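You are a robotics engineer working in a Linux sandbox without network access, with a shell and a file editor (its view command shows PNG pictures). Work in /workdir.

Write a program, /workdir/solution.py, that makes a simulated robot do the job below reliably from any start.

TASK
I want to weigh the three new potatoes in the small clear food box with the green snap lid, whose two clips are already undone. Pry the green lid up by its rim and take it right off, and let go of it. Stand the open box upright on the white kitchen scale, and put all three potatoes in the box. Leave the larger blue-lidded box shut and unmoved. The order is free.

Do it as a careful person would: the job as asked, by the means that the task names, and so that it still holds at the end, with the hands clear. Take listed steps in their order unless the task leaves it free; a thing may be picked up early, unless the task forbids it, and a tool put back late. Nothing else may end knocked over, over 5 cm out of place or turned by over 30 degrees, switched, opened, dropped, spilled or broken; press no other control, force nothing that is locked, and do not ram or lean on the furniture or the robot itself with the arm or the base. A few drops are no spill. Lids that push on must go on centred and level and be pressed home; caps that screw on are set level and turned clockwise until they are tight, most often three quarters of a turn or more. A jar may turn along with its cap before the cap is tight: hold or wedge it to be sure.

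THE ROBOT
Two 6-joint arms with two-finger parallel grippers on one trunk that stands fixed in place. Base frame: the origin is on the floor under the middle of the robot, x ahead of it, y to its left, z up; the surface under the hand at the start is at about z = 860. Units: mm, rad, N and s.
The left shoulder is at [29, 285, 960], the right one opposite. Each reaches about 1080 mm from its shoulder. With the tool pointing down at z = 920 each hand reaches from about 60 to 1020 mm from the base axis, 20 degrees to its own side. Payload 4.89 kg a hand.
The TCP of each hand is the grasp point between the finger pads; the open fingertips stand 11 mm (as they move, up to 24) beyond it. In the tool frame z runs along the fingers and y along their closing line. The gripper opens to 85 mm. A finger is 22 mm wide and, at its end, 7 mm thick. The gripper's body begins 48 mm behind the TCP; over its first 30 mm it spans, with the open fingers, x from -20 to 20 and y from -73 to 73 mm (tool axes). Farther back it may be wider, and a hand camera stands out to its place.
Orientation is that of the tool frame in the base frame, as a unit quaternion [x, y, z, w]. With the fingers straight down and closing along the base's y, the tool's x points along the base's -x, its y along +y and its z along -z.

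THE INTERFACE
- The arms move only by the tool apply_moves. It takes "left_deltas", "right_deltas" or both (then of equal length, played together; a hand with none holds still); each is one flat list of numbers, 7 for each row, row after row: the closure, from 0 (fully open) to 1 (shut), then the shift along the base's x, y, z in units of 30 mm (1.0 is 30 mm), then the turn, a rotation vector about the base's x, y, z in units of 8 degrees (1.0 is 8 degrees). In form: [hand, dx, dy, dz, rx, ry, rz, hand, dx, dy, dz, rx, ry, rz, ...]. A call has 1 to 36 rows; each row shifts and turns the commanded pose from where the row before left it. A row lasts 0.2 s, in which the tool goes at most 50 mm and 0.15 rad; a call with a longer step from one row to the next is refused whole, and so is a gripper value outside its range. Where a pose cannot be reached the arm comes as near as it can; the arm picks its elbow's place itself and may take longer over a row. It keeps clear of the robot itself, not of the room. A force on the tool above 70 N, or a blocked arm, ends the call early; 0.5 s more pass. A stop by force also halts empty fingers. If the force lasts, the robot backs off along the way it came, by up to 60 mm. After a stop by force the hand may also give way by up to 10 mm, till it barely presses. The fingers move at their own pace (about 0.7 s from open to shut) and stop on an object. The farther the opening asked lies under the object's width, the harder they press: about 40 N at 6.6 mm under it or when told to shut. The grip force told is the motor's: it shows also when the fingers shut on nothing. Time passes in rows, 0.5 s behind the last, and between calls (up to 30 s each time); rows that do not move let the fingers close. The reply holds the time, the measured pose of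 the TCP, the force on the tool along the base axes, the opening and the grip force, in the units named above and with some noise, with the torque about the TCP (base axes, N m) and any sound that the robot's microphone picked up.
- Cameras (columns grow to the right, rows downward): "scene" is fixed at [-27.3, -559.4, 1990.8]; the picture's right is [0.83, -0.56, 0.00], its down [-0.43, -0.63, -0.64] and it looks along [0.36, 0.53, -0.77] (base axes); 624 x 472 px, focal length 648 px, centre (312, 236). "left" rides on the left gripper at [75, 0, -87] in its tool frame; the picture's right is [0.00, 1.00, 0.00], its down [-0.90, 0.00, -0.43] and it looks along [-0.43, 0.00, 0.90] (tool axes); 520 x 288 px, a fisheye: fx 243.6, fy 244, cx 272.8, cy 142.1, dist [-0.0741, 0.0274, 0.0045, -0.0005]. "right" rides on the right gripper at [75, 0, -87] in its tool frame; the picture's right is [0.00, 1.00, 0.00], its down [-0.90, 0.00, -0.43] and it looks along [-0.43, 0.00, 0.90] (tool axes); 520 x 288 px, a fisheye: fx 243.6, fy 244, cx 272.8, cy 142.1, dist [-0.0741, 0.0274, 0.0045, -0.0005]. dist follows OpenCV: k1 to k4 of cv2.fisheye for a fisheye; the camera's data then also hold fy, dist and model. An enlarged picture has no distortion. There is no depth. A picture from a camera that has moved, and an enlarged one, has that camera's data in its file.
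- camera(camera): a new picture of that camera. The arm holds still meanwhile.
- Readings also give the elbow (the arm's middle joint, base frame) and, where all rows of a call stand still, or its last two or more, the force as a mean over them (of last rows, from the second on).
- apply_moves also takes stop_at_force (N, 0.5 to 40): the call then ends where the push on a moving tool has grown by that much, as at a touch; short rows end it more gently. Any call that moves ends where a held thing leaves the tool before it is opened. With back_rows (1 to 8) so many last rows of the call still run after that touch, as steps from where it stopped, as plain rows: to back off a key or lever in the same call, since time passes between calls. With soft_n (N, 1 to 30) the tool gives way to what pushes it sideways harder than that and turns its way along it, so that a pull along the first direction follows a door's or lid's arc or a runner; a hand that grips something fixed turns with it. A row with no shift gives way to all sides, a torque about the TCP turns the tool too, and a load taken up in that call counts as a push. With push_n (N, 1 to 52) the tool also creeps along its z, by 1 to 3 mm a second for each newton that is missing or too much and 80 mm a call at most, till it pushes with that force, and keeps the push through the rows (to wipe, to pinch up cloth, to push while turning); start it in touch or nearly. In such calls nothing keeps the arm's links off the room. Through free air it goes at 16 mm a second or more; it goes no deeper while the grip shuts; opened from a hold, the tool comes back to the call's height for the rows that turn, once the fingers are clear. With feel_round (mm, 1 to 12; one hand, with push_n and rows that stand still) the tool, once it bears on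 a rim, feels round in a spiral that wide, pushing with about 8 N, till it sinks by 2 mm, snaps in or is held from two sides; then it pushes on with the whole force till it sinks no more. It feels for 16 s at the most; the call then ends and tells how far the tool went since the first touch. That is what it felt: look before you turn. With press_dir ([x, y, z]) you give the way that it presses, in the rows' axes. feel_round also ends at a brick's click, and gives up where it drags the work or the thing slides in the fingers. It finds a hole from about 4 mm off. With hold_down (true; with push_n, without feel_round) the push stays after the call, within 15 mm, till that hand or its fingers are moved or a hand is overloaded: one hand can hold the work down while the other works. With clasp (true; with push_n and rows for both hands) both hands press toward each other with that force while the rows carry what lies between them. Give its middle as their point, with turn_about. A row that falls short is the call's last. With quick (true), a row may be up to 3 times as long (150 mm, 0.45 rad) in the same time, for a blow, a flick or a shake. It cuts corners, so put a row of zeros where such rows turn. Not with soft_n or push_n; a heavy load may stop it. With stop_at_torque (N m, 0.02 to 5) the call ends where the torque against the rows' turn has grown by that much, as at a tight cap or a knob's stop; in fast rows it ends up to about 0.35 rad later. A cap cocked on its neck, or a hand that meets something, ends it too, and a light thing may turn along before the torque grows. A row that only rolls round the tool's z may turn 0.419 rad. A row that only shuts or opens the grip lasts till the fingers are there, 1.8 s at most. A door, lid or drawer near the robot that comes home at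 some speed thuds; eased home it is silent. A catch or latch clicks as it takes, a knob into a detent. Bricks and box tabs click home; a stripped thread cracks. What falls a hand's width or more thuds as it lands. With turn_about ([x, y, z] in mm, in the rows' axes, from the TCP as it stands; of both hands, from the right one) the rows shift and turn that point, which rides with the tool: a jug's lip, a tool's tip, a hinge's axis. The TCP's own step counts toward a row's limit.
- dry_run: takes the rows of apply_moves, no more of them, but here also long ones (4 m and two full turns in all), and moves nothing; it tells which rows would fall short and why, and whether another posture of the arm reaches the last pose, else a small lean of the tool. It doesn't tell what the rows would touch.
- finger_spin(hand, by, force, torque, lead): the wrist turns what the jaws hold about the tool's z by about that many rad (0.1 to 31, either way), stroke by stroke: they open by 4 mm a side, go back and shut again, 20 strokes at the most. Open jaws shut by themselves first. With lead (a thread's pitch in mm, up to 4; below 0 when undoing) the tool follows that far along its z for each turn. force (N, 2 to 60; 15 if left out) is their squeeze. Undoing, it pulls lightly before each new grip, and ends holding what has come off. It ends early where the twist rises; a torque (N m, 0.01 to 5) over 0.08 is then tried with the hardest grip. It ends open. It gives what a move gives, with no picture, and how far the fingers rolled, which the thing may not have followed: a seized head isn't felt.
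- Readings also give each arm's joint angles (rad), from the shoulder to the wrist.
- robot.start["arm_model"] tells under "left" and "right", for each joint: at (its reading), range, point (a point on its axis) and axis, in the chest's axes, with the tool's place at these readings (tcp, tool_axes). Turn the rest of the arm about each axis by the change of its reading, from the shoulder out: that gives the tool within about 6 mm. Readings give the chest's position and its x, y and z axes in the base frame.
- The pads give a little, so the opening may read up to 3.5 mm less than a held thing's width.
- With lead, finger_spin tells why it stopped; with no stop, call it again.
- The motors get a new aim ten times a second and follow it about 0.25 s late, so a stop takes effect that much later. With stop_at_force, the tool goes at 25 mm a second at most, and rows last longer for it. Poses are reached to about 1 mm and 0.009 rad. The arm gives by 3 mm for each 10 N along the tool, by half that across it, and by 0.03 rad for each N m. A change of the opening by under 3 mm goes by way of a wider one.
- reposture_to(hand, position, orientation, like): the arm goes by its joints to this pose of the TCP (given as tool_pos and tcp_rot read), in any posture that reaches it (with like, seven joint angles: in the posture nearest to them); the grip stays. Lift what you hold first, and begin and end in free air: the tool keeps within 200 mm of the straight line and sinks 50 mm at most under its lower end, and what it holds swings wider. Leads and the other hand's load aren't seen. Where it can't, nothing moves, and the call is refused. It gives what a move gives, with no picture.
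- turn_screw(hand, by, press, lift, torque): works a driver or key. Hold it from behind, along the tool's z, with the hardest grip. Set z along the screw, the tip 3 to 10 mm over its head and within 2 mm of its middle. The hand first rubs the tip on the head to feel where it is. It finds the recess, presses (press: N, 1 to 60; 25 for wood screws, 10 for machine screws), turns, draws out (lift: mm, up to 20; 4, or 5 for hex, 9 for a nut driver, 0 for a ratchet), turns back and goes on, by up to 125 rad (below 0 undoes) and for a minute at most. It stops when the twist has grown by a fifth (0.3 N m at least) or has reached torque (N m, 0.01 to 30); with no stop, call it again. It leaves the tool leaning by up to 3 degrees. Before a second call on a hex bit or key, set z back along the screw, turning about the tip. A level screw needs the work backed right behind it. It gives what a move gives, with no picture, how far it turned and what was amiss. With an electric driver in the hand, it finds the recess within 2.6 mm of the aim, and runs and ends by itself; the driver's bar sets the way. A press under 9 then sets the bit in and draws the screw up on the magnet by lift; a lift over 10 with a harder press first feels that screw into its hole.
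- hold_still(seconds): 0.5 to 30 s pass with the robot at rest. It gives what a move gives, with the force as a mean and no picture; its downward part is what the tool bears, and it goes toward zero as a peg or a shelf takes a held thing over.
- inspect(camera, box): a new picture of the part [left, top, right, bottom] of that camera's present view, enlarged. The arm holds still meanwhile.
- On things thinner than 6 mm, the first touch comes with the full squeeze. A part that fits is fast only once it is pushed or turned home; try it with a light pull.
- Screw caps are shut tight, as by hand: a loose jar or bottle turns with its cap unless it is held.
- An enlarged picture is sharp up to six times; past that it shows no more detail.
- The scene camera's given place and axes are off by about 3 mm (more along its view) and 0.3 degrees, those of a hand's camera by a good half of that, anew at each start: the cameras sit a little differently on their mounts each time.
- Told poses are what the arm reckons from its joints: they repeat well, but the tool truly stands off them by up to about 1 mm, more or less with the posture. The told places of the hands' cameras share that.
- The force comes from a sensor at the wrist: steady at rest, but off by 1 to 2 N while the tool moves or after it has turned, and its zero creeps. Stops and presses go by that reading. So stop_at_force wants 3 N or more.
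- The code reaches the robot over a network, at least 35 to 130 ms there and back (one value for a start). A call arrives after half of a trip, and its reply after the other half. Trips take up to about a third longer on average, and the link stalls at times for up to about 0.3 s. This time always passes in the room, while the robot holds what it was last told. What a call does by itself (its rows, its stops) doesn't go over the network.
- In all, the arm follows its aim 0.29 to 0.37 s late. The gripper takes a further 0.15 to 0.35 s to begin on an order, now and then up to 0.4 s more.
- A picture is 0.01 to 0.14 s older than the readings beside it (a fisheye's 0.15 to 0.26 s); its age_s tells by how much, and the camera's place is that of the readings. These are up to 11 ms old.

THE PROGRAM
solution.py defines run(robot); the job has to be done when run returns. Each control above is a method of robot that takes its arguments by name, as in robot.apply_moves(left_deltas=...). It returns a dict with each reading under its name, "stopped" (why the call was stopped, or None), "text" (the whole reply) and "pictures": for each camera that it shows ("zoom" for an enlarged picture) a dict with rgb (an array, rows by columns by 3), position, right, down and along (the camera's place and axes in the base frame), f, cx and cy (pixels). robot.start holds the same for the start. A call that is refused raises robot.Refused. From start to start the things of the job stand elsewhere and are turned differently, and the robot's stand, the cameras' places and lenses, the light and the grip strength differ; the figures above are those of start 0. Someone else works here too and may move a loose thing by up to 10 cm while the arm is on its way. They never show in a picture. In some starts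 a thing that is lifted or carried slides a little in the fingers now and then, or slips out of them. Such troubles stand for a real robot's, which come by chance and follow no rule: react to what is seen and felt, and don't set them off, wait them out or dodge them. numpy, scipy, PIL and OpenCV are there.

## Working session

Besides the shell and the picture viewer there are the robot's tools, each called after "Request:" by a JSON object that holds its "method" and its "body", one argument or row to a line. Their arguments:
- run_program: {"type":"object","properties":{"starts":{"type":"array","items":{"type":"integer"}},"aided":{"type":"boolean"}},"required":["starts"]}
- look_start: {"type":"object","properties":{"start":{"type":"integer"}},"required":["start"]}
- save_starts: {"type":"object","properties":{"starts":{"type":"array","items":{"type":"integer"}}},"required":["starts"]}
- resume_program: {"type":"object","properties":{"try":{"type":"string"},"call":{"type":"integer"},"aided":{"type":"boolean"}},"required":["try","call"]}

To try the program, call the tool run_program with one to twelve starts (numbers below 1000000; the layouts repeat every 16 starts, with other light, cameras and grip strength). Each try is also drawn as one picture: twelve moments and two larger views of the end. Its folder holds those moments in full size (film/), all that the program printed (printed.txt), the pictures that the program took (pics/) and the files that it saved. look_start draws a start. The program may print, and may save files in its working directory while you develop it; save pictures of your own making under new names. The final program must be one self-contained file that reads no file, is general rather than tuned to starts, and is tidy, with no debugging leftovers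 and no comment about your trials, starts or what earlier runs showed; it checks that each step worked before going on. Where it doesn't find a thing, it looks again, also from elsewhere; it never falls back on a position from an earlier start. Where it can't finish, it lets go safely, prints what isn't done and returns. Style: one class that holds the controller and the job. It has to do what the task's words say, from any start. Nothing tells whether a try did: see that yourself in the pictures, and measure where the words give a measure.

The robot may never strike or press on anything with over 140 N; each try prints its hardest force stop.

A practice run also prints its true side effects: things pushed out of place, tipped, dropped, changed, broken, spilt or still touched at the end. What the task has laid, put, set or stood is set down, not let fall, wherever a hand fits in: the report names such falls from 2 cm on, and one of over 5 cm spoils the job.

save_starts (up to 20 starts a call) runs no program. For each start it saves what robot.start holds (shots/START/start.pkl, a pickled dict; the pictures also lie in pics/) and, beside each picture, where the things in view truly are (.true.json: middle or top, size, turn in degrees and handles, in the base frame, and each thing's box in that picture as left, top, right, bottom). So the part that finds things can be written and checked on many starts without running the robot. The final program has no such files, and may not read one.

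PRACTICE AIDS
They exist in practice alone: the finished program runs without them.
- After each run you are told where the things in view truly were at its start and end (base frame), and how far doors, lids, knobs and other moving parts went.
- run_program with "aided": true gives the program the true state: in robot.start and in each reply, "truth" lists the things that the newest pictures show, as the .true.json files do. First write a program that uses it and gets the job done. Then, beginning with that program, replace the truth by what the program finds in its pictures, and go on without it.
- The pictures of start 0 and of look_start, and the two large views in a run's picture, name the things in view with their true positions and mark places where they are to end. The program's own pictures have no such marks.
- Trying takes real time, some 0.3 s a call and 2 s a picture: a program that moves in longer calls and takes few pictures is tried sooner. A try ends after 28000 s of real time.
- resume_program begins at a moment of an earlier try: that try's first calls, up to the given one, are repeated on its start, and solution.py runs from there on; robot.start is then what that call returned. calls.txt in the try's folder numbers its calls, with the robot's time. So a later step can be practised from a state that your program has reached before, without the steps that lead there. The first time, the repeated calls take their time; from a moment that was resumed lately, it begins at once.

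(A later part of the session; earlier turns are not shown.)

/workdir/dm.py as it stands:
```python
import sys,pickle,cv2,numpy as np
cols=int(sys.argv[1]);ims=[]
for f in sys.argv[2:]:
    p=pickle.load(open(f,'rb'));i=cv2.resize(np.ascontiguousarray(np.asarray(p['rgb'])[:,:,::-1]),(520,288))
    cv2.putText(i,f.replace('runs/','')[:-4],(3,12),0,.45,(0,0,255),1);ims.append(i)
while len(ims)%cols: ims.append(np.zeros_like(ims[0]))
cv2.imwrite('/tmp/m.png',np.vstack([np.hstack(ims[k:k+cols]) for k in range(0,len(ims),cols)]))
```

Request:
{"method": "run_program", "body": {
  "starts": [24,100009,17,33,34,35,36,37,38,39]
}}

```text
start 24: the program ran to its end; ended at 285 s after 153 calls; force stops 0; side effects: none; picture: runs/033_start24/film.png
truly, at the start (base frame, mm): food box middle [400.0, -100.0, 954.0], turned 180.0 degrees; kitchen scale pan top [588.0, 145.0, 878.0], turned -90.0 degrees; new potato middle [242.0, -27.0, 877.0], turned 144.0 degrees; new potato middle [236.0, 165.0, 877.0], turned -40.0 degrees; new potato middle [383.0, 230.0, 876.0], turned -104.0 degrees; lid middle [400.0, -100.0, 983.0], turned 180.0 degrees; green-lidded food box clip middle [302.0, -100.0, 989.0], turned to 100.0 degrees (shut 0.0, open 100.0); green-lidded food box clip middle [498.0, -100.0, 989.0], turned to 100.0 degrees (shut 0.0, open 100.0); lid middle [400.0, -100.0, 919.0], turned 180.0 degrees; sandwich box clip middle [305.0, -100.0, 912.0], turned to 0.0 degrees (shut 0.0, open 100.0); sandwich box clip middle [495.0, -100.0, 912.0], turned to 0.0 degrees (shut 0.0, open 100.0); sandwich box middle [400.0, -100.0, 890.0], turned 180.0 degrees; measuring jug middle [535.0, -295.0, 932.0], turned -90.0 degrees
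truly, at the end (base frame, mm): food box middle [587.0, 144.0, 908.0], turned -180.0 degrees; kitchen scale pan top [588.0, 145.0, 878.0], turned -90.0 degrees; new potato middle [593.0, 145.0, 899.0], turned 101.0 degrees; food box top [587.0, 144.0, 882.0], turned -180.0 degrees; new potato middle [554.0, 142.0, 898.0], turned -90.0 degrees; new potato middle [630.0, 152.0, 898.0], turned 83.0 degrees; kitchen scale tare button middle [484.0, 90.0, 879.0], slid to -0.0 (shut 0.0, open 2.0); sandwich box clip middle [305.0, -100.0, 912.0], turned to 0.0 degrees (shut 0.0, open 100.0); lid middle [400.0, -100.0, 919.0], turned 180.0 degrees; green-lidded food box clip middle [467.0, 295.0, 874.0], turned to 99.5 degrees (shut 0.0, open 100.0); lid middle [398.0, 364.0, 868.0], turned 135.0 degrees; small plate middle [547.0, -500.0, 876.0], turned -160.0 degrees; sandwich box middle [400.0, -100.0, 890.0], turned 180.0 degrees; small plate middle [548.0, -500.0, 870.0], turned 180.0 degrees; kitchen scale middle [570.0, 145.0, 869.0], turned -90.0 degrees; sandwich box clip middle [495.0, -100.0, 912.0], turned to 0.0 degrees (shut 0.0, open 100.0)
truly, parts that move: green-lidded food box clip turns from 0 (shut) to 100 (open) degrees: 100 at the start, 100 to 100 on the way, 100 at the end; green-lidded food box clip turns from 0 (shut) to 100 (open) degrees: 100 at the start, 100 to 100 on the way, 100 at the end; sandwich box clip turns from 0 (shut) to 100 (open) degrees: 0 at the start, 0 to 0 on the way, 0 at the end; sandwich box clip turns from 0 (shut) to 100 (open) degrees: 0 at the start, 0 to 0 on the way, 0 at the end; kitchen scale tare button slides from 0 (shut) to 2 (open) mm: -0 at the start, -0 to -0 on the way, -0 at the end; toaster browning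 dial turns from 0 (shut) to 250 (open) degrees: 100 at the start, 100 to 100 on the way, 100 at the end; toaster lever slides from 0 (shut) to 76 (open) mm: -0 at the start, -0 to -0 on the way, -0 at the end; green-lidded food box clip turns from 0 (shut) to 100 (open) degrees: 100 at the start, 100 to 100 on the way, 100 at the end
Setback: the box did not come down on the scale
Done: the lid is off, and the box stands on the scale with the three potatoes in it.

start 100009: the program ran to its end; ended at 241 s after 131 calls; force stops 0; side effects: none; picture: runs/033_start100009/film.png
truly, at the start (base frame, mm): food box middle [500.0, -200.0, 954.0], turned 180.0 degrees; kitchen scale pan top [688.0, 45.0, 878.0], turned -90.0 degrees; new potato middle [472.0, -64.0, 877.0], turned 135.0 degrees; new potato middle [401.0, 296.0, 877.0], turned -163.0 degrees; new potato middle [343.0, 198.0, 876.0], turned -5.0 degrees; lid middle [500.0, -200.0, 983.0], turned 180.0 degrees; green-lidded food box clip middle [598.0, -200.0, 989.0], turned to 100.0 degrees (shut 0.0, open 100.0); green-lidded food box clip middle [402.0, -200.0, 989.0], turned to 100.0 degrees (shut 0.0, open 100.0); lid middle [500.0, -200.0, 919.0], turned 180.0 degrees; sandwich box clip middle [405.0, -200.0, 912.0], turned to 0.0 degrees (shut 0.0, open 100.0); sandwich box middle [500.0, -200.0, 890.0], turned 180.0 degrees; measuring jug middle [635.0, -395.0, 932.0], turned -90.0 degrees; toaster browning dial middle [701.0, -260.0, 898.0], turned to 100.0 degrees (shut 0.0, open 250.0); toaster lever middle [811.0, -230.0, 986.0], slid to -0.0 (shut 0.0, open 76.0); kitchen scale tare button middle [584.0, -10.0, 879.0], slid to -0.0 (shut 0.0, open 2.0);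 rice jar lid middle [835.0, -75.0, 1002.0], turned 180.0 degrees
truly, at the end (base frame, mm): food box middle [684.0, 48.0, 908.0], turned 177.0 degrees; kitchen scale pan top [688.0, 45.0, 878.0], turned -90.0 degrees; new potato middle [731.0, 44.0, 899.0], turned 110.0 degrees; food box top [684.0, 48.0, 882.0], turned 177.0 degrees; new potato middle [681.0, 43.0, 899.0], turned 95.0 degrees; new potato middle [637.0, 55.0, 898.0], turned -95.0 degrees; lid middle [439.0, 73.0, 868.0], turned 135.0 degrees; green-lidded food box clip middle [370.0, 143.0, 874.0], turned to 99.5 degrees (shut 0.0, open 100.0); green-lidded food box clip middle [508.0, 3.0, 874.0], turned to 99.5 degrees (shut 0.0, open 100.0); kitchen scale tare button middle [584.0, -10.0, 879.0], slid to -0.0 (shut 0.0, open 2.0); sandwich box clip middle [407.0, -198.0, 912.0], turned to 0.0 degrees (shut 0.0, open 100.0); lid middle [503.0, -198.0, 919.0], turned -180.0 degrees; sandwich box middle [503.0, -198.0, 890.0], turned -180.0 degrees; kitchen scale middle [670.0, 45.0, 869.0], turned -90.0 degrees; measuring jug middle [635.0, -395.0, 932.0], turned -90.0 degrees
truly, parts that move: green-lidded food box clip turns from 0 (shut) to 100 (open) degrees: 100 at the start, 99.9 to 100 on the way, 99.9 at the end; green-lidded food box clip turns from 0 (shut) to 100 (open) degrees: 100 at the start, 99.9 to 100 on the way, 99.9 at the end; sandwich box clip turns from 0 (shut) to 100 (open) degrees: 0 at the start, 0 to 0 on the way, 0 at the end; toaster browning dial turns from 0 (shut) to 250 (open) degrees: 100 at the start, 100 to 100 on the way, 100 at the end; toaster lever slides from 0 (shut) to 76 (open) mm: -0 at the start, -0 to -0 on the way, -0 at the end; kitchen scale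 tare button slides from 0 (shut) to 2 (open) mm: -0 at the start, -0 to -0 on the way, -0 at the end; sandwich box clip turns from 0 (shut) to 100 (open) degrees: 0 at the start, 0 to 0 on the way, 0 at the end; sandwich box clip turns from 0 (shut) to 100 (open) degrees: 0 at the start, 0 to 0 on the way, 0 at the end
Done: the lid is off, and the box stands on the scale with the three potatoes in it.

start 17: the program ran to its end; ended at 205 s after 111 calls; force stops 0; side effects: none; picture: runs/033_start17/film.png
truly, at the start (base frame, mm): food box middle [411.0, -178.0, 954.0], turned 173.0 degrees; kitchen scale pan top [588.0, 45.0, 878.0], turned -90.0 degrees; new potato middle [252.0, -100.0, 877.0], turned -18.0 degrees; new potato middle [294.0, 227.0, 877.0], turned 71.0 degrees; new potato middle [292.0, -3.0, 876.0], turned -159.0 degrees; lid middle [411.0, -178.0, 983.0], turned 173.0 degrees; green-lidded food box clip middle [508.0, -190.0, 989.0], turned to 99.9 degrees (shut 0.0, open 100.0); measuring jug middle [535.0, -395.0, 932.0], turned -90.0 degrees; green-lidded food box clip middle [313.0, -166.0, 989.0], turned to 100.0 degrees (shut 0.0, open 100.0); lid middle [402.0, -200.0, 919.0], turned 180.0 degrees; kitchen scale tare button middle [484.0, -10.0, 879.0], slid to -0.0 (shut 0.0, open 2.0); sandwich box clip middle [307.0, -199.0, 912.0], turned to 0.0 degrees (shut 0.0, open 100.0); sandwich box middle [402.0, -200.0, 890.0], turned 180.0 degrees; toaster browning dial middle [601.0, -260.0, 898.0], turned to 100.0 degrees (shut 0.0, open 250.0); toaster lever middle [711.0, -230.0, 986.0], slid to -0.0 (shut 0.0, open 76.0); kitchen scale middle [570.0, 45.0, 869.0], turned -90.0 degrees
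truly, at the end (base frame, mm): food box middle [411.0, -178.0, 954.0], turned 173.0 degrees; kitchen scale pan top [588.0, 45.0, 878.0], turned -90.0 degrees; new potato middle [252.0, -100.0, 877.0], turned -18.0 degrees; food box top [411.0, -178.0, 928.0], turned 173.0 degrees; new potato middle [294.0, 227.0, 877.0], turned 71.0 degrees; new potato middle [292.0, -3.0, 876.0], turned -159.0 degrees; lid middle [403.0, -200.0, 919.0], turned 180.0 degrees; sandwich box clip middle [308.0, -199.0, 912.0], turned to 0.0 degrees (shut 0.0, open 100.0); sandwich box middle [403.0, -200.0, 890.0], turned 180.0 degrees; kitchen scale tare button middle [484.0, -10.0, 879.0], slid to -0.0 (shut 0.0, open 2.0); toaster cancel button middle [605.0, -200.0, 898.0], slid to -0.0 (shut 0.0, open 2.0); green-lidded food box clip middle [411.0, 46.0, 874.0], turned to 99.4 degrees (shut 0.0, open 100.0); toaster browning dial middle [601.0, -260.0, 898.0], turned to 100.0 degrees (shut 0.0, open 250.0); kitchen scale middle [570.0, 45.0, 869.0], turned -90.0 degrees; measuring jug middle [535.0, -395.0, 932.0], turned -90.0 degrees; toaster lever middle [711.0, -230.0, 986.0], slid to -0.0 (shut 0.0, open 76.0)
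truly, parts that move: green-lidded food box clip turns from 0 (shut) to 100 (open) degrees: 99.9 at the start, 99.9 to 99.9 on the way, 99.9 at the end; green-lidded food box clip turns from 0 (shut) to 100 (open) degrees: 100 at the start, 100 to 100 on the way, 100 at the end; kitchen scale tare button slides from 0 (shut) to 2 (open) mm: -0 at the start, -0 to -0 on the way, -0 at the end; sandwich box clip turns from 0 (shut) to 100 (open) degrees: 0 at the start, 0 to 0 on the way, 0 at the end; toaster browning dial turns from 0 (shut) to 250 (open) degrees: 100 at the start, 100 to 100 on the way, 100 at the end; toaster lever slides from 0 (shut) to 76 (open) mm: -0 at the start, -0 to -0 on the way, -0 at the end; toaster cancel button slides from 0 (shut) to 2 (open) mm: -0 at the start, -0 to -0 on the way, -0 at the end; tea drawer slides from 0 (shut) to 420 (open) mm: 0 at the start, 0 to 0 on the way, 0 at the end
Setback: the box is no longer where it was seen
Setback: the box is no longer where it was seen
Setback: the box is no longer where it was seen
Setback: the box is no longer where it was seen
Setback: the box is no longer where it was seen
Setback: the box is no longer where it was seen
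Setback: the box is no longer where it was seen
Setback: the box is no longer where it was seen
Not done: standing the box on the scale; putting all three potatoes in the box

start 33: the program ran to its end; ended at 202 s after 109 calls; force stops 0; side effects: none; picture: runs/033_start33/film.png
truly, at the start (base frame, mm): food box middle [411.0, -178.0, 954.0], turned 173.0 degrees; kitchen scale pan top [588.0, 45.0, 878.0], turned -90.0 degrees; new potato middle [252.0, -100.0, 877.0], turned -18.0 degrees; new potato middle [294.0, 227.0, 877.0], turned 71.0 degrees; new potato middle [292.0, -3.0, 876.0], turned -159.0 degrees; green-lidded food box clip middle [313.0, -166.0, 989.0], turned to 100.0 degrees (shut 0.0, open 100.0); lid middle [411.0, -178.0, 983.0], turned 173.0 degrees; kitchen scale tare button middle [484.0, -10.0, 879.0], slid to -0.0 (shut 0.0, open 2.0); green-lidded food box clip middle [508.0, -190.0, 989.0], turned to 99.9 degrees (shut 0.0, open 100.0); kitchen scale middle [570.0, 45.0, 869.0], turned -90.0 degrees; slice of bread middle [580.0, 266.0, 873.0]; bread plate middle [580.0, 265.0, 870.0], turned 180.0 degrees; lid middle [402.0, -200.0, 919.0], turned 180.0 degrees; sandwich box clip middle [307.0, -199.0, 912.0], turned to 0.0 degrees (shut 0.0, open 100.0); rice jar lid middle [735.0, -75.0, 1002.0], turned 180.0 degrees; sandwich box clip middle [497.0, -200.0, 912.0], turned to 0.0 degrees (shut 0.0, open 100.0)
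truly, at the end (base frame, mm): food box middle [411.0, -177.0, 954.0], turned 173.0 degrees; kitchen scale pan top [588.0, 45.0, 878.0], turned -90.0 degrees; new potato middle [252.0, -100.0, 877.0], turned -18.0 degrees; food box top [411.0, -177.0, 928.0], turned 173.0 degrees; new potato middle [294.0, 227.0, 877.0], turned 71.0 degrees; new potato middle [292.0, -3.0, 876.0], turned -159.0 degrees; lid middle [402.0, -200.0, 919.0], turned 180.0 degrees; sandwich box clip middle [498.0, -200.0, 912.0], turned to 0.0 degrees (shut 0.0, open 100.0); sandwich box clip middle [307.0, -199.0, 912.0], turned to 0.0 degrees (shut 0.0, open 100.0); sandwich box middle [402.0, -200.0, 890.0], turned 180.0 degrees; kitchen scale tare button middle [484.0, -10.0, 879.0], slid to -0.0 (shut 0.0, open 2.0); toaster cancel button middle [605.0, -200.0, 898.0], slid to -0.0 (shut 0.0, open 2.0); green-lidded food box clip middle [412.0, 46.0, 874.0], turned to 99.5 degrees (shut 0.0, open 100.0); kitchen scale middle [570.0, 45.0, 869.0], turned -90.0 degrees; measuring jug middle [535.0, -395.0, 932.0], turned -90.0 degrees; toaster lever middle [711.0, -230.0, 986.0], slid to -0.0 (shut 0.0, open 76.0)
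truly, parts that move: green-lidded food box clip turns from 0 (shut) to 100 (open) degrees: 100 at the start, 100 to 100 on the way, 100 at the end; kitchen scale tare button slides from 0 (shut) to 2 (open) mm: -0 at the start, -0 to -0 on the way, -0 at the end; green-lidded food box clip turns from 0 (shut) to 100 (open) degrees: 99.9 at the start, 99.9 to 99.9 on the way, 99.9 at the end; sandwich box clip turns from 0 (shut) to 100 (open) degrees: 0 at the start, 0 to 0 on the way, 0 at the end; sandwich box clip turns from 0 (shut) to 100 (open) degrees: 0 at the start, 0 to 0 on the way, 0 at the end; toaster cancel button slides from 0 (shut) to 2 (open) mm: -0 at the start, -0 to -0 on the way, -0 at the end; toaster browning dial turns from 0 (shut) to 250 (open) degrees: 100 at the start, 100 to 100 on the way, 100 at the end; green-lidded food box clip turns from 0 (shut) to 100 (open) degrees: 100 at the start, 99.9 to 100 on the way, 99.9 at the end
Setback: the box is no longer where it was seen
Setback: the box is no longer where it was seen
Setback: the box is no longer where it was seen
Setback: the box is no longer where it was seen
Setback: the box is no longer where it was seen
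Setback: the box is no longer where it was seen
Setback: the box is no longer where it was seen
Setback: the box is no longer where it was seen
Not done: standing the box on the scale; putting all three potatoes in the box

start 34: the program ran to its end; ended at 238 s after 133 calls; force stops 0; side effects: food box was pushed out of place; picture: runs/033_start34/film.png
truly, at the start (base frame, mm): food box middle [450.0, -200.0, 954.0], turned 180.0 degrees; kitchen scale pan top [638.0, 45.0, 878.0], turned -90.0 degrees; new potato middle [275.0, 83.0, 877.0], turned -151.0 degrees; new potato middle [274.0, 226.0, 877.0], turned -45.0 degrees; new potato middle [430.0, 156.0, 876.0], turned -151.0 degrees; green-lidded food box clip middle [548.0, -200.0, 989.0], turned to 100.0 degrees (shut 0.0, open 100.0); lid middle [450.0, -200.0, 983.0], turned 180.0 degrees; green-lidded food box clip middle [352.0, -200.0, 989.0], turned to 100.0 degrees (shut 0.0, open 100.0); lid middle [450.0, -200.0, 919.0], turned 180.0 degrees; sandwich box clip middle [545.0, -200.0, 912.0], turned to 0.0 degrees (shut 0.0, open 100.0); measuring jug middle [585.0, -395.0, 932.0], turned -90.0 degrees; sandwich box clip middle [355.0, -200.0, 912.0], turned to 0.0 degrees (shut 0.0, open 100.0); sandwich box middle [450.0, -200.0, 890.0], turned 180.0 degrees; toaster lever middle [761.0, -230.0, 986.0], slid to -0.0 (shut 0.0, open 76.0); toaster browning dial middle [651.0, -260.0, 898.0], turned to 100.0 degrees (shut 0.0, open 250.0); toaster cancel button middle [655.0, -200.0, 898.0], slid to -0.0 (shut 0.0, open 2.0)
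truly, at the end (base frame, mm): food box middle [631.0, 43.0, 908.0], turned 180.0 degrees; kitchen scale pan top [639.0, 50.0, 878.0], turned -91.0 degrees; new potato middle [585.0, 37.0, 899.0], turned 100.0 degrees; food box top [631.0, 43.0, 882.0], turned 180.0 degrees; new potato middle [636.0, 46.0, 899.0], turned -80.0 degrees; new potato middle [679.0, 44.0, 898.0], turned 81.0 degrees; sandwich box clip middle [441.0, -98.0, 912.0], turned to 0.0 degrees (shut 0.0, open 100.0); lid middle [536.0, -101.0, 919.0], turned 178.0 degrees; kitchen scale tare button middle [534.0, -2.0, 879.0], slid to -0.0 (shut 0.0, open 2.0); sandwich box middle [536.0, -101.0, 890.0], turned 178.0 degrees; green-lidded food box clip middle [483.0, 243.0, 874.0], turned to 99.5 degrees (shut 0.0, open 100.0); measuring jug middle [585.0, -395.0, 932.0], turned -90.0 degrees; lid middle [398.0, 291.0, 868.0], turned 150.0 degrees; kitchen scale middle [621.0, 51.0, 869.0], turned -91.0 degrees; small plate middle [597.0, -600.0, 876.0], turned -160.0 degrees; green-lidded food box clip middle [313.0, 340.0, 874.0], turned to 99.5 degrees (shut 0.0, open 100.0)
truly, parts that move: green-lidded food box clip turns from 0 (shut) to 100 (open) degrees: 100 at the start, 100 to 100 on the way, 100 at the end; green-lidded food box clip turns from 0 (shut) to 100 (open) degrees: 100 at the start, 100 to 100 on the way, 100 at the end; sandwich box clip turns from 0 (shut) to 100 (open) degrees: 0 at the start, 0 to 0 on the way, 0 at the end; sandwich box clip turns from 0 (shut) to 100 (open) degrees: 0 at the start, 0 to 0 on the way, 0 at the end; toaster lever slides from 0 (shut) to 76 (open) mm: -0 at the start, -0 to -0 on the way, -0 at the end; toaster browning dial turns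 from 0 (shut) to 250 (open) degrees: 100 at the start, 100 to 100 on the way, 100 at the end; toaster cancel button slides from 0 (shut) to 2 (open) mm: -0 at the start, -0 to -0 on the way, -0 at the end; kitchen scale tare button slides from 0 (shut) to 2 (open) mm: -0 at the start, -0 to -0 on the way, -0 at the end
Done: the lid is off, and the box stands on the scale with the three potatoes in it.

start 35: the program ran to its end; ended at 244 s after 131 calls; force stops 0; side effects: none; picture: runs/033_start35/film.png
truly, at the start (base frame, mm): food box middle [500.0, -100.0, 954.0], turned 180.0 degrees; kitchen scale pan top [688.0, 145.0, 878.0], turned -90.0 degrees; new potato middle [348.0, -73.0, 877.0], turned 26.0 degrees; new potato middle [463.0, 189.0, 877.0], turned 57.0 degrees; new potato middle [410.0, 300.0, 876.0], turned -163.0 degrees; green-lidded food box clip middle [402.0, -100.0, 989.0], turned to 100.0 degrees (shut 0.0, open 100.0); lid middle [500.0, -100.0, 983.0], turned 180.0 degrees; sandwich box clip middle [405.0, -100.0, 912.0], turned to 0.0 degrees (shut 0.0, open 100.0); green-lidded food box clip middle [598.0, -100.0, 989.0], turned to 100.0 degrees (shut 0.0, open 100.0); lid middle [500.0, -100.0, 919.0], turned 180.0 degrees; sandwich box middle [500.0, -100.0, 890.0], turned 180.0 degrees; sandwich box clip middle [595.0, -100.0, 912.0], turned to 0.0 degrees (shut 0.0, open 100.0)
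truly, at the end (base frame, mm): food box middle [690.0, 148.0, 908.0], turned -179.0 degrees; kitchen scale pan top [688.0, 145.0, 878.0], turned -90.0 degrees; new potato middle [695.0, 149.0, 899.0], turned -89.0 degrees; food box top [690.0, 148.0, 882.0], turned -179.0 degrees; new potato middle [739.0, 150.0, 899.0], turned -79.0 degrees; new potato middle [648.0, 147.0, 898.0], turned 86.0 degrees; kitchen scale tare button middle [584.0, 90.0, 879.0], slid to -0.0 (shut 0.0, open 2.0); sandwich box clip middle [405.0, -100.0, 912.0], turned to 0.0 degrees (shut 0.0, open 100.0); lid middle [500.0, -100.0, 919.0], turned 180.0 degrees; sandwich box middle [500.0, -100.0, 890.0], turned 180.0 degrees; green-lidded food box clip middle [541.0, 366.0, 874.0], turned to 99.5 degrees (shut 0.0, open 100.0); kitchen scale middle [670.0, 145.0, 869.0], turned -90.0 degrees; sandwich box clip middle [595.0, -100.0, 912.0], turned to 0.0 degrees (shut 0.0, open 100.0); lid middle [456.0, 415.0, 868.0], turned 150.0 degrees; green-lidded food box clip middle [371.0, 464.0, 874.0], turned to 99.5 degrees (shut 0.0, open 100.0)
truly, parts that move: green-lidded food box clip turns from 0 (shut) to 100 (open) degrees: 100 at the start, 100 to 100 on the way, 100 at the end; sandwich box clip turns from 0 (shut) to 100 (open) degrees: 0 at the start, 0 to 0 on the way, 0 at the end; green-lidded food box clip turns from 0 (shut) to 100 (open) degrees: 100 at the start, 100 to 100 on the way, 100 at the end; sandwich box clip turns from 0 (shut) to 100 (open) degrees: 0 at the start, 0 to 0 on the way, 0 at the end; kitchen scale tare button slides from 0 (shut) to 2 (open) mm: -0 at the start, -0 to -0 on the way, -0 at the end; toaster browning dial turns from 0 (shut) to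 250 (open) degrees: 100 at the start, 100 to 100 on the way, 100 at the end; toaster lever slides from 0 (shut) to 76 (open) mm: -0 at the start, -0 to -0 on the way, -0 at the end; green-lidded food box clip turns from 0 (shut) to 100 (open) degrees: 100 at the start, 99.9 to 100 on the way, 99.9 at the end
Done: the lid is off, and the box stands on the scale with the three potatoes in it.

start 36: the program ran to its end; ended at 257 s after 133 calls; force stops 0; side effects: none; picture: runs/033_start36/film.png
truly, at the start (base frame, mm): food box middle [500.0, -100.0, 954.0], turned -180.0 degrees; kitchen scale pan top [688.0, 145.0, 878.0], turned -90.0 degrees; new potato middle [358.0, -68.0, 877.0], turned -123.0 degrees; new potato middle [436.0, 256.0, 877.0], turned 95.0 degrees; new potato middle [332.0, 252.0, 876.0], turned -145.0 degrees; green-lidded food box clip middle [402.0, -100.0, 989.0], turned to 100.0 degrees (shut 0.0, open 100.0); lid middle [500.0, -100.0, 983.0], turned -180.0 degrees; green-lidded food box clip middle [598.0, -100.0, 989.0], turned to 100.0 degrees (shut 0.0, open 100.0); lid middle [500.0, -100.0, 919.0], turned -180.0 degrees; sandwich box clip middle [405.0, -100.0, 912.0], turned to 0.0 degrees (shut 0.0, open 100.0); sandwich box middle [500.0, -100.0, 890.0], turned -180.0 degrees; measuring jug middle [635.0, -295.0, 932.0], turned -90.0 degrees; kitchen scale tare button middle [584.0, 90.0, 879.0], slid to -0.0 (shut 0.0, open 2.0); toaster browning dial middle [702.0, -160.0, 898.0], turned to 100.0 degrees (shut 0.0, open 250.0); slice of bread middle [680.0, 366.0, 873.0]; kitchen scale middle [670.0, 145.0, 869.0], turned -90.0 degrees
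truly, at the end (base frame, mm): food box middle [682.0, 144.0, 908.0], turned -180.0 degrees; kitchen scale pan top [688.0, 145.0, 878.0], turned -90.0 degrees; new potato middle [683.0, 144.0, 899.0], turned 126.0 degrees; food box top [682.0, 144.0, 882.0], turned -180.0 degrees; new potato middle [727.0, 146.0, 899.0], turned -77.0 degrees; new potato middle [639.0, 142.0, 898.0], turned 82.0 degrees; kitchen scale tare button middle [584.0, 90.0, 879.0], slid to -0.0 (shut 0.0, open 2.0); sandwich box clip middle [405.0, -100.0, 912.0], turned to 0.0 degrees (shut 0.0, open 100.0); lid middle [500.0, -100.0, 919.0], turned 180.0 degrees; green-lidded food box clip middle [531.0, 336.0, 874.0], turned to 99.5 degrees (shut 0.0, open 100.0); lid middle [447.0, 385.0, 868.0], turned 150.0 degrees; sandwich box middle [500.0, -100.0, 890.0], turned 180.0 degrees; kitchen scale middle [670.0, 145.0, 869.0], turned -90.0 degrees; green-lidded food box clip middle [362.0, 435.0, 874.0], turned to 99.5 degrees (shut 0.0, open 100.0)
truly, parts that move: green-lidded food box clip turns from 0 (shut) to 100 (open) degrees: 100 at the start, 100 to 100 on the way, 100 at the end; green-lidded food box clip turns from 0 (shut) to 100 (open) degrees: 100 at the start, 100 to 100 on the way, 100 at the end; sandwich box clip turns from 0 (shut) to 100 (open) degrees: 0 at the start, 0 to 0 on the way, 0 at the end; kitchen scale tare button slides from 0 (shut) to 2 (open) mm: -0 at the start, -0 to -0 on the way, -0 at the end; toaster browning dial turns from 0 (shut) to 250 (open) degrees: 100 at the start, 100 to 100 on the way, 100 at the end; toaster lever slides from 0 (shut) to 76 (open) mm: -0 at the start, -0 to -0 on the way, -0 at the end; sandwich box clip turns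 from 0 (shut) to 100 (open) degrees: 0 at the start, 0 to 0 on the way, 0 at the end; sandwich box clip turns from 0 (shut) to 100 (open) degrees: 0 at the start, 0 to 0 on the way, 0 at the end
Done: the lid is off, and the box stands on the scale with the three potatoes in it.

start 37: the program ran to its end; ended at 282 s after 151 calls; force stops 0; side effects: none; picture: runs/033_start37/film.png
truly, at the start (base frame, mm): food box middle [400.0, -150.0, 954.0], turned 180.0 degrees; kitchen scale pan top [588.0, 95.0, 878.0], turned -90.0 degrees; new potato middle [408.0, 250.0, 877.0], turned 40.0 degrees; new potato middle [313.0, 269.0, 877.0], turned -134.0 degrees; new potato middle [299.0, 131.0, 876.0], turned -158.0 degrees; green-lidded food box clip middle [498.0, -150.0, 989.0], turned to 100.0 degrees (shut 0.0, open 100.0); lid middle [400.0, -150.0, 983.0], turned 180.0 degrees; green-lidded food box clip middle [302.0, -150.0, 989.0], turned to 100.0 degrees (shut 0.0, open 100.0); lid middle [400.0, -150.0, 919.0], turned 180.0 degrees; sandwich box clip middle [495.0, -150.0, 912.0], turned to 0.0 degrees (shut 0.0, open 100.0); sandwich box clip middle [305.0, -150.0, 912.0], turned to 0.0 degrees (shut 0.0, open 100.0); sandwich box middle [400.0, -150.0, 890.0], turned 180.0 degrees; toaster lever middle [711.0, -180.0, 986.0], slid to -0.0 (shut 0.0, open 76.0); measuring jug middle [535.0, -345.0, 932.0], turned -90.0 degrees; toaster browning dial middle [601.0, -210.0, 898.0], turned to 100.0 degrees (shut 0.0, open 250.0); rice jar lid middle [735.0, -25.0, 1002.0], turned 180.0 degrees
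truly, at the end (base frame, mm): food box middle [587.0, 93.0, 908.0], turned -180.0 degrees; kitchen scale pan top [588.0, 95.0, 878.0], turned -90.0 degrees; new potato middle [631.0, 99.0, 899.0], turned -85.0 degrees; food box top [587.0, 93.0, 882.0], turned -180.0 degrees; new potato middle [588.0, 88.0, 899.0], turned 95.0 degrees; new potato middle [542.0, 93.0, 898.0], turned 71.0 degrees; green-lidded food box clip middle [244.0, 65.0, 874.0], turned to 99.6 degrees (shut 0.0, open 100.0); lid middle [329.0, 16.0, 868.0], turned 150.0 degrees; green-lidded food box clip middle [414.0, -33.0, 874.0], turned to 99.6 degrees (shut 0.0, open 100.0); kitchen scale tare button middle [484.0, 40.0, 879.0], slid to -0.0 (shut 0.0, open 2.0); sandwich box clip middle [305.0, -150.0, 912.0], turned to 0.0 degrees (shut 0.0, open 100.0); lid middle [400.0, -150.0, 919.0], turned 180.0 degrees; measuring jug middle [535.0, -345.0, 932.0], turned -90.0 degrees; small plate middle [547.0, -550.0, 876.0], turned -160.0 degrees; small plate middle [548.0, -550.0, 870.0], turned 180.0 degrees; sandwich box middle [400.0, -150.0, 890.0], turned 180.0 degrees
truly, parts that move: green-lidded food box clip turns from 0 (shut) to 100 (open) degrees: 100 at the start, 100 to 100 on the way, 100 at the end; green-lidded food box clip turns from 0 (shut) to 100 (open) degrees: 100 at the start, 100 to 100 on the way, 100 at the end; sandwich box clip turns from 0 (shut) to 100 (open) degrees: 0 at the start, 0 to 0 on the way, 0 at the end; sandwich box clip turns from 0 (shut) to 100 (open) degrees: 0 at the start, 0 to 0 on the way, 0 at the end; toaster lever slides from 0 (shut) to 76 (open) mm: -0 at the start, -0 to -0 on the way, -0 at the end; toaster browning dial turns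 from 0 (shut) to 250 (open) degrees: 100 at the start, 100 to 100 on the way, 100 at the end; kitchen scale tare button slides from 0 (shut) to 2 (open) mm: -0 at the start, -0 to -0 on the way, -0 at the end; green-lidded food box clip turns from 0 (shut) to 100 (open) degrees: 100 at the start, 99.9 to 100 on the way, 99.9 at the end
Setback: the box did not come down on the scale
Done: the lid is off, and the box stands on the scale with the three potatoes in it.

start 38: the program ran to its end; ended at 249 s after 136 calls; force stops 0; side effects: none; picture: runs/033_start38/film.png
truly, at the start (base frame, mm): food box middle [500.0, -150.0, 954.0], turned 180.0 degrees; kitchen scale pan top [688.0, 95.0, 878.0], turned -90.0 degrees; new potato middle [489.0, 161.0, 877.0], turned -24.0 degrees; food box top [500.0, -150.0, 928.0], turned 180.0 degrees; new potato middle [433.0, 377.0, 877.0], turned 67.0 degrees; new potato middle [329.0, 121.0, 876.0], turned -34.0 degrees; green-lidded food box clip middle [402.0, -150.0, 989.0], turned to 100.0 degrees (shut 0.0, open 100.0); lid middle [500.0, -150.0, 983.0], turned 180.0 degrees; green-lidded food box clip middle [598.0, -150.0, 989.0], turned to 100.0 degrees (shut 0.0, open 100.0); sandwich box clip middle [405.0, -150.0, 912.0], turned to 0.0 degrees (shut 0.0, open 100.0); lid middle [500.0, -150.0, 919.0], turned 180.0 degrees; slice of bread middle [680.0, 316.0, 873.0]; bread plate middle [680.0, 315.0, 870.0], turned 180.0 degrees; kitchen scale tare button middle [584.0, 40.0, 879.0], slid to -0.0 (shut 0.0, open 2.0); kitchen scale middle [670.0, 95.0, 869.0], turned -90.0 degrees; sandwich box middle [500.0, -150.0, 890.0], turned 180.0 degrees
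truly, at the end (base frame, mm): food box middle [689.0, 98.0, 908.0], turned -179.0 degrees; kitchen scale pan top [688.0, 95.0, 878.0], turned -90.0 degrees; new potato middle [736.0, 100.0, 899.0], turned -74.0 degrees; food box top [689.0, 98.0, 882.0], turned -179.0 degrees; new potato middle [694.0, 103.0, 899.0], turned -71.0 degrees; new potato middle [643.0, 95.0, 898.0], turned -90.0 degrees; green-lidded food box clip middle [402.0, 165.0, 874.0], turned to 99.5 degrees (shut 0.0, open 100.0); lid middle [376.0, 259.0, 868.0], turned 105.0 degrees; kitchen scale tare button middle [584.0, 40.0, 879.0], slid to -0.0 (shut 0.0, open 2.0); sandwich box clip middle [405.0, -150.0, 912.0], turned to 0.0 degrees (shut 0.0, open 100.0); lid middle [500.0, -150.0, 919.0], turned 180.0 degrees; green-lidded food box clip middle [351.0, 354.0, 874.0], turned to 99.5 degrees (shut 0.0, open 100.0); sandwich box middle [500.0, -150.0, 890.0], turned 180.0 degrees; kitchen scale middle [670.0, 95.0, 869.0], turned -90.0 degrees; sandwich box clip middle [595.0, -150.0, 912.0], turned to 0.0 degrees (shut 0.0, open 100.0); measuring jug middle [635.0, -345.0, 932.0], turned -90.0 degrees
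truly, parts that move: green-lidded food box clip turns from 0 (shut) to 100 (open) degrees: 100 at the start, 100 to 100 on the way, 100 at the end; green-lidded food box clip turns from 0 (shut) to 100 (open) degrees: 100 at the start, 100 to 100 on the way, 100 at the end; sandwich box clip turns from 0 (shut) to 100 (open) degrees: 0 at the start, 0 to 0 on the way, 0 at the end; kitchen scale tare button slides from 0 (shut) to 2 (open) mm: -0 at the start, -0 to -0 on the way, -0 at the end; sandwich box clip turns from 0 (shut) to 100 (open) degrees: 0 at the start, 0 to 0 on the way, 0 at the end; sandwich box clip turns from 0 (shut) to 100 (open) degrees: 0 at the start, 0 to 0 on the way, 0 at the end; toaster browning dial turns from 0 (shut) to 250 (open) degrees: 100 at the start, 100 to 100 on the way, 100 at the end; green-lidded food box clip turns from 0 (shut) to 100 (open) degrees: 100 at the start, 99.9 to 100 on the way, 99.9 at the end
Done: the lid is off, and the box stands on the scale with the three potatoes in it.

start 39: the program ran to its end; ended at 243 s after 133 calls; force stops 0; side effects: none; picture: runs/033_start39/film.png
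truly, at the start (base frame, mm): food box middle [500.0, -100.0, 954.0], turned 180.0 degrees; kitchen scale pan top [688.0, 145.0, 878.0], turned -90.0 degrees; new potato middle [423.0, 162.0, 877.0], turned 37.0 degrees; new potato middle [510.0, 322.0, 877.0], turned -172.0 degrees; new potato middle [324.0, 200.0, 876.0], turned -15.0 degrees; green-lidded food box clip middle [402.0, -100.0, 989.0], turned to 100.0 degrees (shut 0.0, open 100.0); lid middle [500.0, -100.0, 983.0], turned 180.0 degrees; green-lidded food box clip middle [598.0, -100.0, 989.0], turned to 100.0 degrees (shut 0.0, open 100.0); sandwich box clip middle [405.0, -100.0, 912.0], turned to 0.0 degrees (shut 0.0, open 100.0); lid middle [500.0, -100.0, 919.0], turned 180.0 degrees; sandwich box middle [500.0, -100.0, 890.0], turned 180.0 degrees; sandwich box clip middle [595.0, -100.0, 912.0], turned to 0.0 degrees (shut 0.0, open 100.0); slice of bread middle [680.0, 366.0, 873.0]; bread plate middle [680.0, 365.0, 870.0], turned 180.0 degrees; kitchen scale tare button middle [584.0, 90.0, 879.0], slid to -0.0 (shut 0.0, open 2.0)
truly, at the end (base frame, mm): food box middle [686.0, 146.0, 908.0], turned -180.0 degrees; kitchen scale pan top [688.0, 145.0, 878.0], turned -90.0 degrees; new potato middle [644.0, 150.0, 899.0], turned -80.0 degrees; food box top [686.0, 146.0, 882.0], turned -180.0 degrees; new potato middle [732.0, 149.0, 899.0], turned 98.0 degrees; new potato middle [687.0, 144.0, 898.0], turned -98.0 degrees; green-lidded food box clip middle [397.0, 331.0, 874.0], turned to 99.5 degrees (shut 0.0, open 100.0); kitchen scale tare button middle [584.0, 90.0, 879.0], slid to -0.0 (shut 0.0, open 2.0); sandwich box clip middle [405.0, -100.0, 912.0], turned to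 0.0 degrees (shut 0.0, open 100.0); lid middle [500.0, -100.0, 919.0], turned 180.0 degrees; sandwich box middle [500.0, -100.0, 890.0], turned 180.0 degrees; kitchen scale middle [670.0, 145.0, 869.0], turned -90.0 degrees; lid middle [397.0, 429.0, 868.0], turned 90.0 degrees
truly, parts that move: green-lidded food box clip turns from 0 (shut) to 100 (open) degrees: 100 at the start, 99.9 to 100 on the way, 99.9 at the end; green-lidded food box clip turns from 0 (shut) to 100 (open) degrees: 100 at the start, 99.9 to 100 on the way, 99.9 at the end; sandwich box clip turns from 0 (shut) to 100 (open) degrees: 0 at the start, 0 to 0 on the way, 0 at the end; sandwich box clip turns from 0 (shut) to 100 (open) degrees: 0 at the start, 0 to 0 on the way, 0 at the end; kitchen scale tare button slides from 0 (shut) to 2 (open) mm: -0 at the start, -0 to -0 on the way, -0 at the end; toaster cancel button slides from 0 (shut) to 2 (open) mm: -0 at the start, -0 to -0 on the way, -0 at the end; toaster browning dial turns from 0 (shut) to 250 (open) degrees: 100 at the start, 100 to 100 on the way, 100 at the end; tea drawer slides from 0 (shut) to 420 (open) mm: 0 at the start, 0 to 0 on the way, 0 at the end
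Done: the lid is off, and the box stands on the scale with the three potatoes in it.
```

```bash
cd /workdir && sed -n '14,92p' runs/033_start34/log.txt | cut -c1-130
```

```text
     potatoes_in ()
     potatoes_in ([270,83,860,15] [269,227,860,-45] [425,156,860,35])
14 steady_box repo r 346,-198,1094 F -3.3,3.7,1.7 w 85.2    
  look 4 sight_lid
     fit_lid ([452,-199,975,0] 0.97)
17 steady_box mv r 346,-198,946 F -3.4,3.6,2.5 w 85.2    
  look 5 sight_lid
     fit_lid ([450,-199,975,1] 0.94)
20 steady_box mv r 412,-199,946 F -0.5,0.3,-0.4 w 85.2    
22 steady_box mv r 412,-199,946 F -0.1,-0.4,0.1 w 77.5 RF -0.1,-0.4,0.1   
  look 6 sight_lid
     fit_lid ([452,-200,975,-0] 0.98)
24 take_lid_off mv l 492,-4.8,1129 F -0.4,-0.4,0.9 w 85.2 RF -0.1,-1.1,0.0   
27 take_lid_off repo l 458,-106,1093 F -1.2,-0.8,2.4 w 85.2 RF -0.8,-0.3,-0.4   
29 take_lid_off mv l 457,-108,990 F -1.0,-0.9,1.7 w 31.6 RF -0.1,0.2,-0.4   
31 pinch_rim mv l 458,-130,986 F -0.9,-0.3,2.0 w 31.6 RF 0.1,0.2,-0.2   
32 pinch_rim mv l 457,-136,987 F -0.8,-0.3,1.6 w 31.6 RF 0.0,-0.1,-0.2   
33 pinch_rim mv l 457,-137,986 F -1.0,-0.2,2.0 w 31.6 RF -0.6,0.4,0.0   
33 pinch_rim mv l 457,-139,986 F -0.7,-0.2,1.9 w 31.6 RF 0.4,0.5,-0.5   
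34 pinch_rim mv l 457,-140,986 F -1.4,0.2,1.8 w 31.6 RF 0.2,-0.3,-0.5   
35 pinch_rim mv l 457,-141,986 F -0.7,2.2,2.0 w 32.0 RF -0.8,-2.5,-0.3   
36 pinch_rim mv l 457,-134,985 F -1.3,-0.3,2.3 w 31.6 RF -0.6,-0.2,0.3   
38 pinch_rim mv l 457,-134,984 F -2.1,-1.4,1.5 w 16.8 RF 0.8,1.2,-0.5   
39 pry mv l 457,-135,990 F -0.8,0.9,-2.0 w 16.8 RF -1.2,-1.6,2.6 pop  
40 pry mv l 457,-135,988 F -1.2,0.0,0.8 w 16.8 RF 0.3,-1.1,1.4   
42 pry mv l 457,-132,983 F -0.8,-0.2,1.9 w 16.8 RF 0.6,-1.2,0.5   
43 pry mv l 457,-125,984 F -1.8,-0.7,1.3 w 16.8 RF -0.6,-0.6,1.3   
44 take_lid_off mv l 457,-113,1000 F -0.4,-0.7,1.6 w 16.8 RF 0.3,0.1,0.8   
46 take_lid_off mv l 487,-113,1054 F -1.3,-1.0,1.5 w 16.8 RF 0.1,-1.0,1.0   
48 swing_left_round repo l 497,-13.8,1054 F -1.6,-0.3,1.8 w 16.8 RF -0.5,0.0,1.5   
     choose_lid_spot [396,286,860,-30]
51 lay_lid_down mv l 434,340,1024 F -1.0,-0.6,1.6 w 16.8 RF -0.6,-1.1,1.8   
  look 7 lay_lid_down
     potatoes_in ([270,96,860,32] [265,224,860,68] [426,158,860,79])
53 lay_lid_down mv l 432,338,925 F -1.0,-0.2,1.6 w 16.8 RF -1.2,0.5,1.8   
54 lay_lid_down mv l 432,338,914 F 0.1,0.1,-1.3 w 16.8 RF -0.3,-0.2,0.8  and): the force on the tool changed by as much 
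56 lay_lid_down mv l 432,338,914 F -0.1,0.0,-0.3 w 25.6 RF -0.5,-0.3,0.7   
58 lay_lid_down mv l 441,354,903 F -0.2,-0.4,-0.4 w 25.6 RF -0.6,-0.3,1.1   
59 lay_lid_down mv l 441,355,1099 F 0.5,-0.5,-0.1 w 25.6 RF -0.7,-0.3,1.5   
61 park_right mv r 411,-199,946 F -0.2,0.0,0.2 w 85.2    
63 park_right mv r 347,-199,946 F 0.0,-0.4,-0.3 w 85.2    
64 park_right mv r 347,-199,1095 F 0.0,-0.7,-0.4 w 85.2    
69 park_right repo r 442,-239,1184 F 4.1,-3.6,-2.8 w 85.2    
72 park_right mv r 400,-540,1249 F 3.8,-3.9,-2.7 w 85.2    
77 find_open_box mv l 452,-249,1095 F -0.4,1.2,-3.2 w 25.6    
  look 8 find_open_box
     match_box ([450,-199,924,0] 0.32)
     find_scale None
82 find_scale mv l 558,43,1151 F 1.6,-1.1,-1.9 w 25.6    
  look 9 find_scale
     find_scale [618,44,860,0]
85 carry_box mv l 450,-242,1028 F 1.8,-1.0,-1.9 w 35.6    
  look 10 carry_box
     match_box ([452,-198,924,-0] 0.23)
88 carry_box mv l 451,-241,988 F -0.3,0.1,-0.2 w 35.6    
90 take_up mv l 451,-241,988 F -0.3,0.4,0.8 w 7.2    
91 carry_box mv l 451,-241,1004 F -0.3,0.0,-0.6 w 8.4    
93 carry_box mv l 543,-120,1003 F -1.2,-0.6,-0.5 w 8.0    
  look 11 carry_box
     find_scale None
95 carry_box mv l 618,-23.1,1004 F -0.3,0.1,-0.9 w 7.2    
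  look 12 carry_box
     find_scale None
96 carry_box mv l 636,1.7,964 F 0.1,0.5,-0.9 w 7.2    
100 carry_box mv l 636,1.1,945 F 0.3,-0.3,-1.0 w 7.2   hand): the force on the tool changed by as muc 
101 carry_box mv l 636,1.1,945 F 0.2,-0.5,0.2 w 30.0    
102 carry_box mv l 636,1.2,1004 F 0.2,-0.2,-0.7 w 30.0    
105 find_open_box mv l 634,-5.7,1049 F -2.8,1.5,-1.6 w 30.0    
  look 13 find_open_box
     match_box ([634,46,878,1] 0.28)
     find_scale None
110 find_scale mv l 556,45,1151 F 0.0,-0.7,0.0 w 30.0    
  look 14 find_scale
     find_scale [618,50,860,-2]
113 pick_potato mv l 424,159,1080 F 0.1,0.1,0.0 w 70.0    
  look 15 sight_potato
     potatoes_in ([425,157,860,39])
     potato_grip ([425,157,890,39] 64.00)
115 pick_potato mv l 423,157,1081 F 1.7,-0.8,0.2 w 64.0    
```

```bash
cd /workdir && for s in 17 33; do grep -E "match_box|>>>" runs/033_start$s/log.txt | head -8; done; for s in 24 37; do grep -B16 -A3 ">>> Setback" runs/033_start$s/log.txt | cut -c1-110; done
```

```text
     match_box ([411,-177,924,-8] 0.27)
     match_box ([411,-180,924,-6] 0.16)
     match_box ([420,-175,860,-7] 0.12)
     match_box ([410,-164,878,-7] 0.11)
>>> Setback: the box is no longer where it was seen
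     match_box ([411,-177,924,-8] 0.28)
     match_box ([403,-176,924,-8] 0.16)
     match_box ([421,-175,860,-6] 0.13)
     match_box ([412,-177,924,-9] 0.26)
     match_box ([411,-179,924,-6] 0.16)
     match_box ([419,-173,860,-8] 0.13)
     match_box ([419,-165,878,-7] 0.10)
>>> Setback: the box is no longer where it was seen
     match_box ([411,-176,924,-8] 0.27)
     match_box ([411,-179,924,-7] 0.15)
     match_box ([421,-173,860,-7] 0.14)
  look 9 find_scale
     find_scale [570,145,860,0]
90 carry_box mv l 401,-55,1026 F 0.8,3.5,-0.5 w 35.7    
  look 10 carry_box
     match_box ([403,-102,924,-0] 0.22)
93 carry_box mv l 402,-57,986 F 0.1,-0.1,0.3 w 35.7    
94 take_up mv l 402,-57,986 F 0.5,-0.9,1.9 w 7.2    
95 carry_box mv l 402,-57,1002 F 0.4,0.3,-1.2 w 7.2    
98 carry_box mv l 494,66,1002 F -0.1,0.4,-1.3 w 7.2    
  look 11 carry_box
     find_scale [571,144,860,-0]
100 carry_box mv l 569,163,1002 F 1.1,-0.2,-1.2 w 7.2    
  look 12 carry_box
     find_scale None
101 carry_box mv l 587,187,962 F -0.3,-0.4,0.0 w 6.7    
105 carry_box mv l 587,187,934 F 1.1,0.3,0.0 w 6.7    
>>> Setback: the box did not come down on the scale
109 clear_hands mv l 403,-58,1010 F 1.2,0.6,-2.2 w 6.7    
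112 clear_hands mv l 403,-58,985 F -1.0,0.3,0.1 w 6.7    
113 clear_hands mv l 403,-58,985 F -0.7,-0.5,0.1 w 26.7    
84 carry_box mv l 400,-107,1026 F -0.1,2.0,-0.3 w 35.2    
  look 10 carry_box
     match_box ([402,-151,924,0] 0.20)
     match_box ([513,-201,860,-11] 0.11)
     match_box ([407,-137,878,0] 0.11)
88 carry_box mv l 401,-109,986 F 0.4,0.3,0.1 w 35.2    
90 take_up mv l 401,-108,987 F -0.6,-0.5,1.5 w 7.1    
91 carry_box mv l 401,-108,1002 F 0.3,0.3,-1.3 w 7.1    
93 carry_box mv l 494,14.1,1002 F -0.1,-0.2,-1.0 w 7.1    
  look 11 carry_box
     find_scale [570,96,860,0]
95 carry_box mv l 569,112,1003 F -0.1,0.2,-1.1 w 7.1    
  look 12 carry_box
     find_scale None
97 carry_box mv l 588,135,963 F -0.3,0.0,-0.8 w 7.1    
101 carry_box mv l 589,135,935 F 0.4,0.6,1.3 w 6.9    
>>> Setback: the box did not come down on the scale
105 clear_hands mv l 401,-109,1011 F -0.1,0.1,-0.6 w 6.9    
107 clear_hands mv l 402,-110,986 F 0.1,-0.2,-0.4 w 6.9    
109 clear_hands mv l 402,-110,986 F 0.0,0.1,0.2 w 26.9    
```

```bash
cd /workdir && python dm.py 3 runs/033_start34/d{10,11,12}_*.pkl runs/033_start24/d{10,11,12}_*.pkl runs/033_start17/d{08,10}_*.pkl runs/033_start100009/d11*.pkl; for d in runs/02[57]_* runs/033_*; do echo ${d:5} $(grep -E "carry_box mv|take_up" $d/log.txt | sed -n '3,8p' | awk '{printf "%s/%s ", $5, $9}'); done
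```

```text
025_start17 417,-137,987/34.9 417,-137,987/7.1 417,-136,1002/7.1 502,-26.0,1002/7.1 569,63,1002/7.1 586,85,962/7.1
025_start18 450,-243,987/7.1 450,-242,1002/7.1 545,-121,1002/7.1 621,-23.4,1002/7.1 640,0.9,962/7.1 640,0.6,941/7.1
025_start19 498,-139,986/7.1 498,-139,1002/7.1 593,-14.3,1003/7.1 670,86,1003/7.1 688,110,962/7.1 689,110,937/7.1
025_start20 500,-58,987/7.2 499,-57,1002/7.2 594,65,1002/7.2 669,163,1002/7.2 689,187,962/7.2 689,188,942/7.2
025_start21 400,-107,986/7.2 399,-107,1002/7.2 497,15.7,1002/7.2 573,112,1002/7.2 592,130,962/7.2 592,130,936/6.8
025_start22 501,-108,986/7.2 501,-108,1002/7.2 598,15.5,1002/7.2 675,114,1001/7.2 694,139,962/7.2 694,139,941/7.2
025_start23 497,-142,987/7.2 498,-141,1002/7.2 593,-19.3,1002/7.2 670,78,1002/7.2 687,108,962/7.2 687,108,942/7.2
025_start24
025_start29 501,-158,987/7.2 501,-158,1002/7.2 595,-34,1002/7.2 670,66,1002/7.2 689,91,962/7.2 690,90,942/7.2
025_start30 499,-244,986/7.0 499,-244,1001/7.0 594,-121,1001/7.0 669,-22.9,1002/7.0 688,1.4,962/7.0 688,1.2,941/7.0
027_start100009
027_start200010 505,-198,988/7.1 505,-198,1004/7.1 597,-75,1004/7.1 670,24.1,1004/7.1 688,49,964/7.1 689,49,942/7.1
027_start24 400,-61,987/7.2 400,-61,1002/7.2 493,63,1002/7.2 567,162,1002/7.2 586,187,963/7.2 586,187,936/7.2
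027_start300011 402,-111,987/7.1 402,-111,1003/7.1 494,13.5,1002/7.1 567,112,1003/7.1 586,137,963/7.1 586,136,942/7.1
027_start400012 506,-189,988/7.1 505,-189,1004/7.1 598,-67,1004/7.1 672,30,1004/7.1 692,55,964/7.1 692,55,943/7.1
027_start500015 394,-108,986/7.2 394,-107,1002/7.2 491,14.0,1002/7.2 568,112,1002/7.2 587,136,962/7.2 588,136,942/7.2
027_start600001 413,-136,987/7.2 413,-136,1002/7.2 499,-25.0,1003/7.2 569,64,1002/7.2 587,86,962/7.2 587,85,942/7.2
027_start700008 403,-138,986/7.3 402,-138,1002/7.3 497,-17.3,1002/7.3 572,80,1002/7.3 590,103,962/7.3 590,103,941/7.3
033_start100009 500,-242,988/7.0 500,-242,1003/8.5 593,-121,1003/7.8 668,-23.4,1002/7.8 686,0.2,962/7.8 686,-0.2,950/7.0
033_start17 417,-135,1026/34.9 417,-134,1027/34.9 416,-135,1027/34.9 416,-134,1027/34.9 417,-135,1027/34.9 417,-134,1026/34.9
033_start24 402,-57,986/7.2 402,-57,1002/7.2 494,66,1002/7.2 569,163,1002/7.2 587,187,962/6.7 587,187,934/6.7
033_start33 414,-134,1027/35.3 414,-132,1027/35.3 413,-133,1027/35.3 412,-132,1027/35.3 414,-132,1027/35.3 414,-132,1027/35.3
033_start34 451,-241,988/7.2 451,-241,1004/8.4 543,-120,1003/8.0 618,-23.1,1004/7.2 636,1.7,964/7.2 636,1.1,945/7.2
033_start35 506,-142,988/7.2 506,-141,1003/7.2 598,-17.6,1003/7.2 673,82,1003/7.2 692,106,964/7.2 692,106,943/7.2
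033_start36 502,-145,988/7.1 502,-145,1004/7.1 595,-21.5,1004/7.1 668,77,1004/7.1 687,101,964/7.1 687,100,942/7.1
033_start37 401,-108,987/7.1 401,-108,1002/7.1 494,14.1,1002/7.1 569,112,1003/7.1 588,135,963/7.1 589,135,935/6.9
033_start38 504,-106,987/7.3 503,-106,1002/7.3 596,16.9,1002/7.3 669,115,1002/7.3 688,140,962/7.3 688,140,941/7.3
033_start39 502,-142,988/7.2 502,-142,1004/7.2 594,-19.2,1004/7.2 668,79,1004/7.2 687,104,964/7.2 687,103,943/7.2
```

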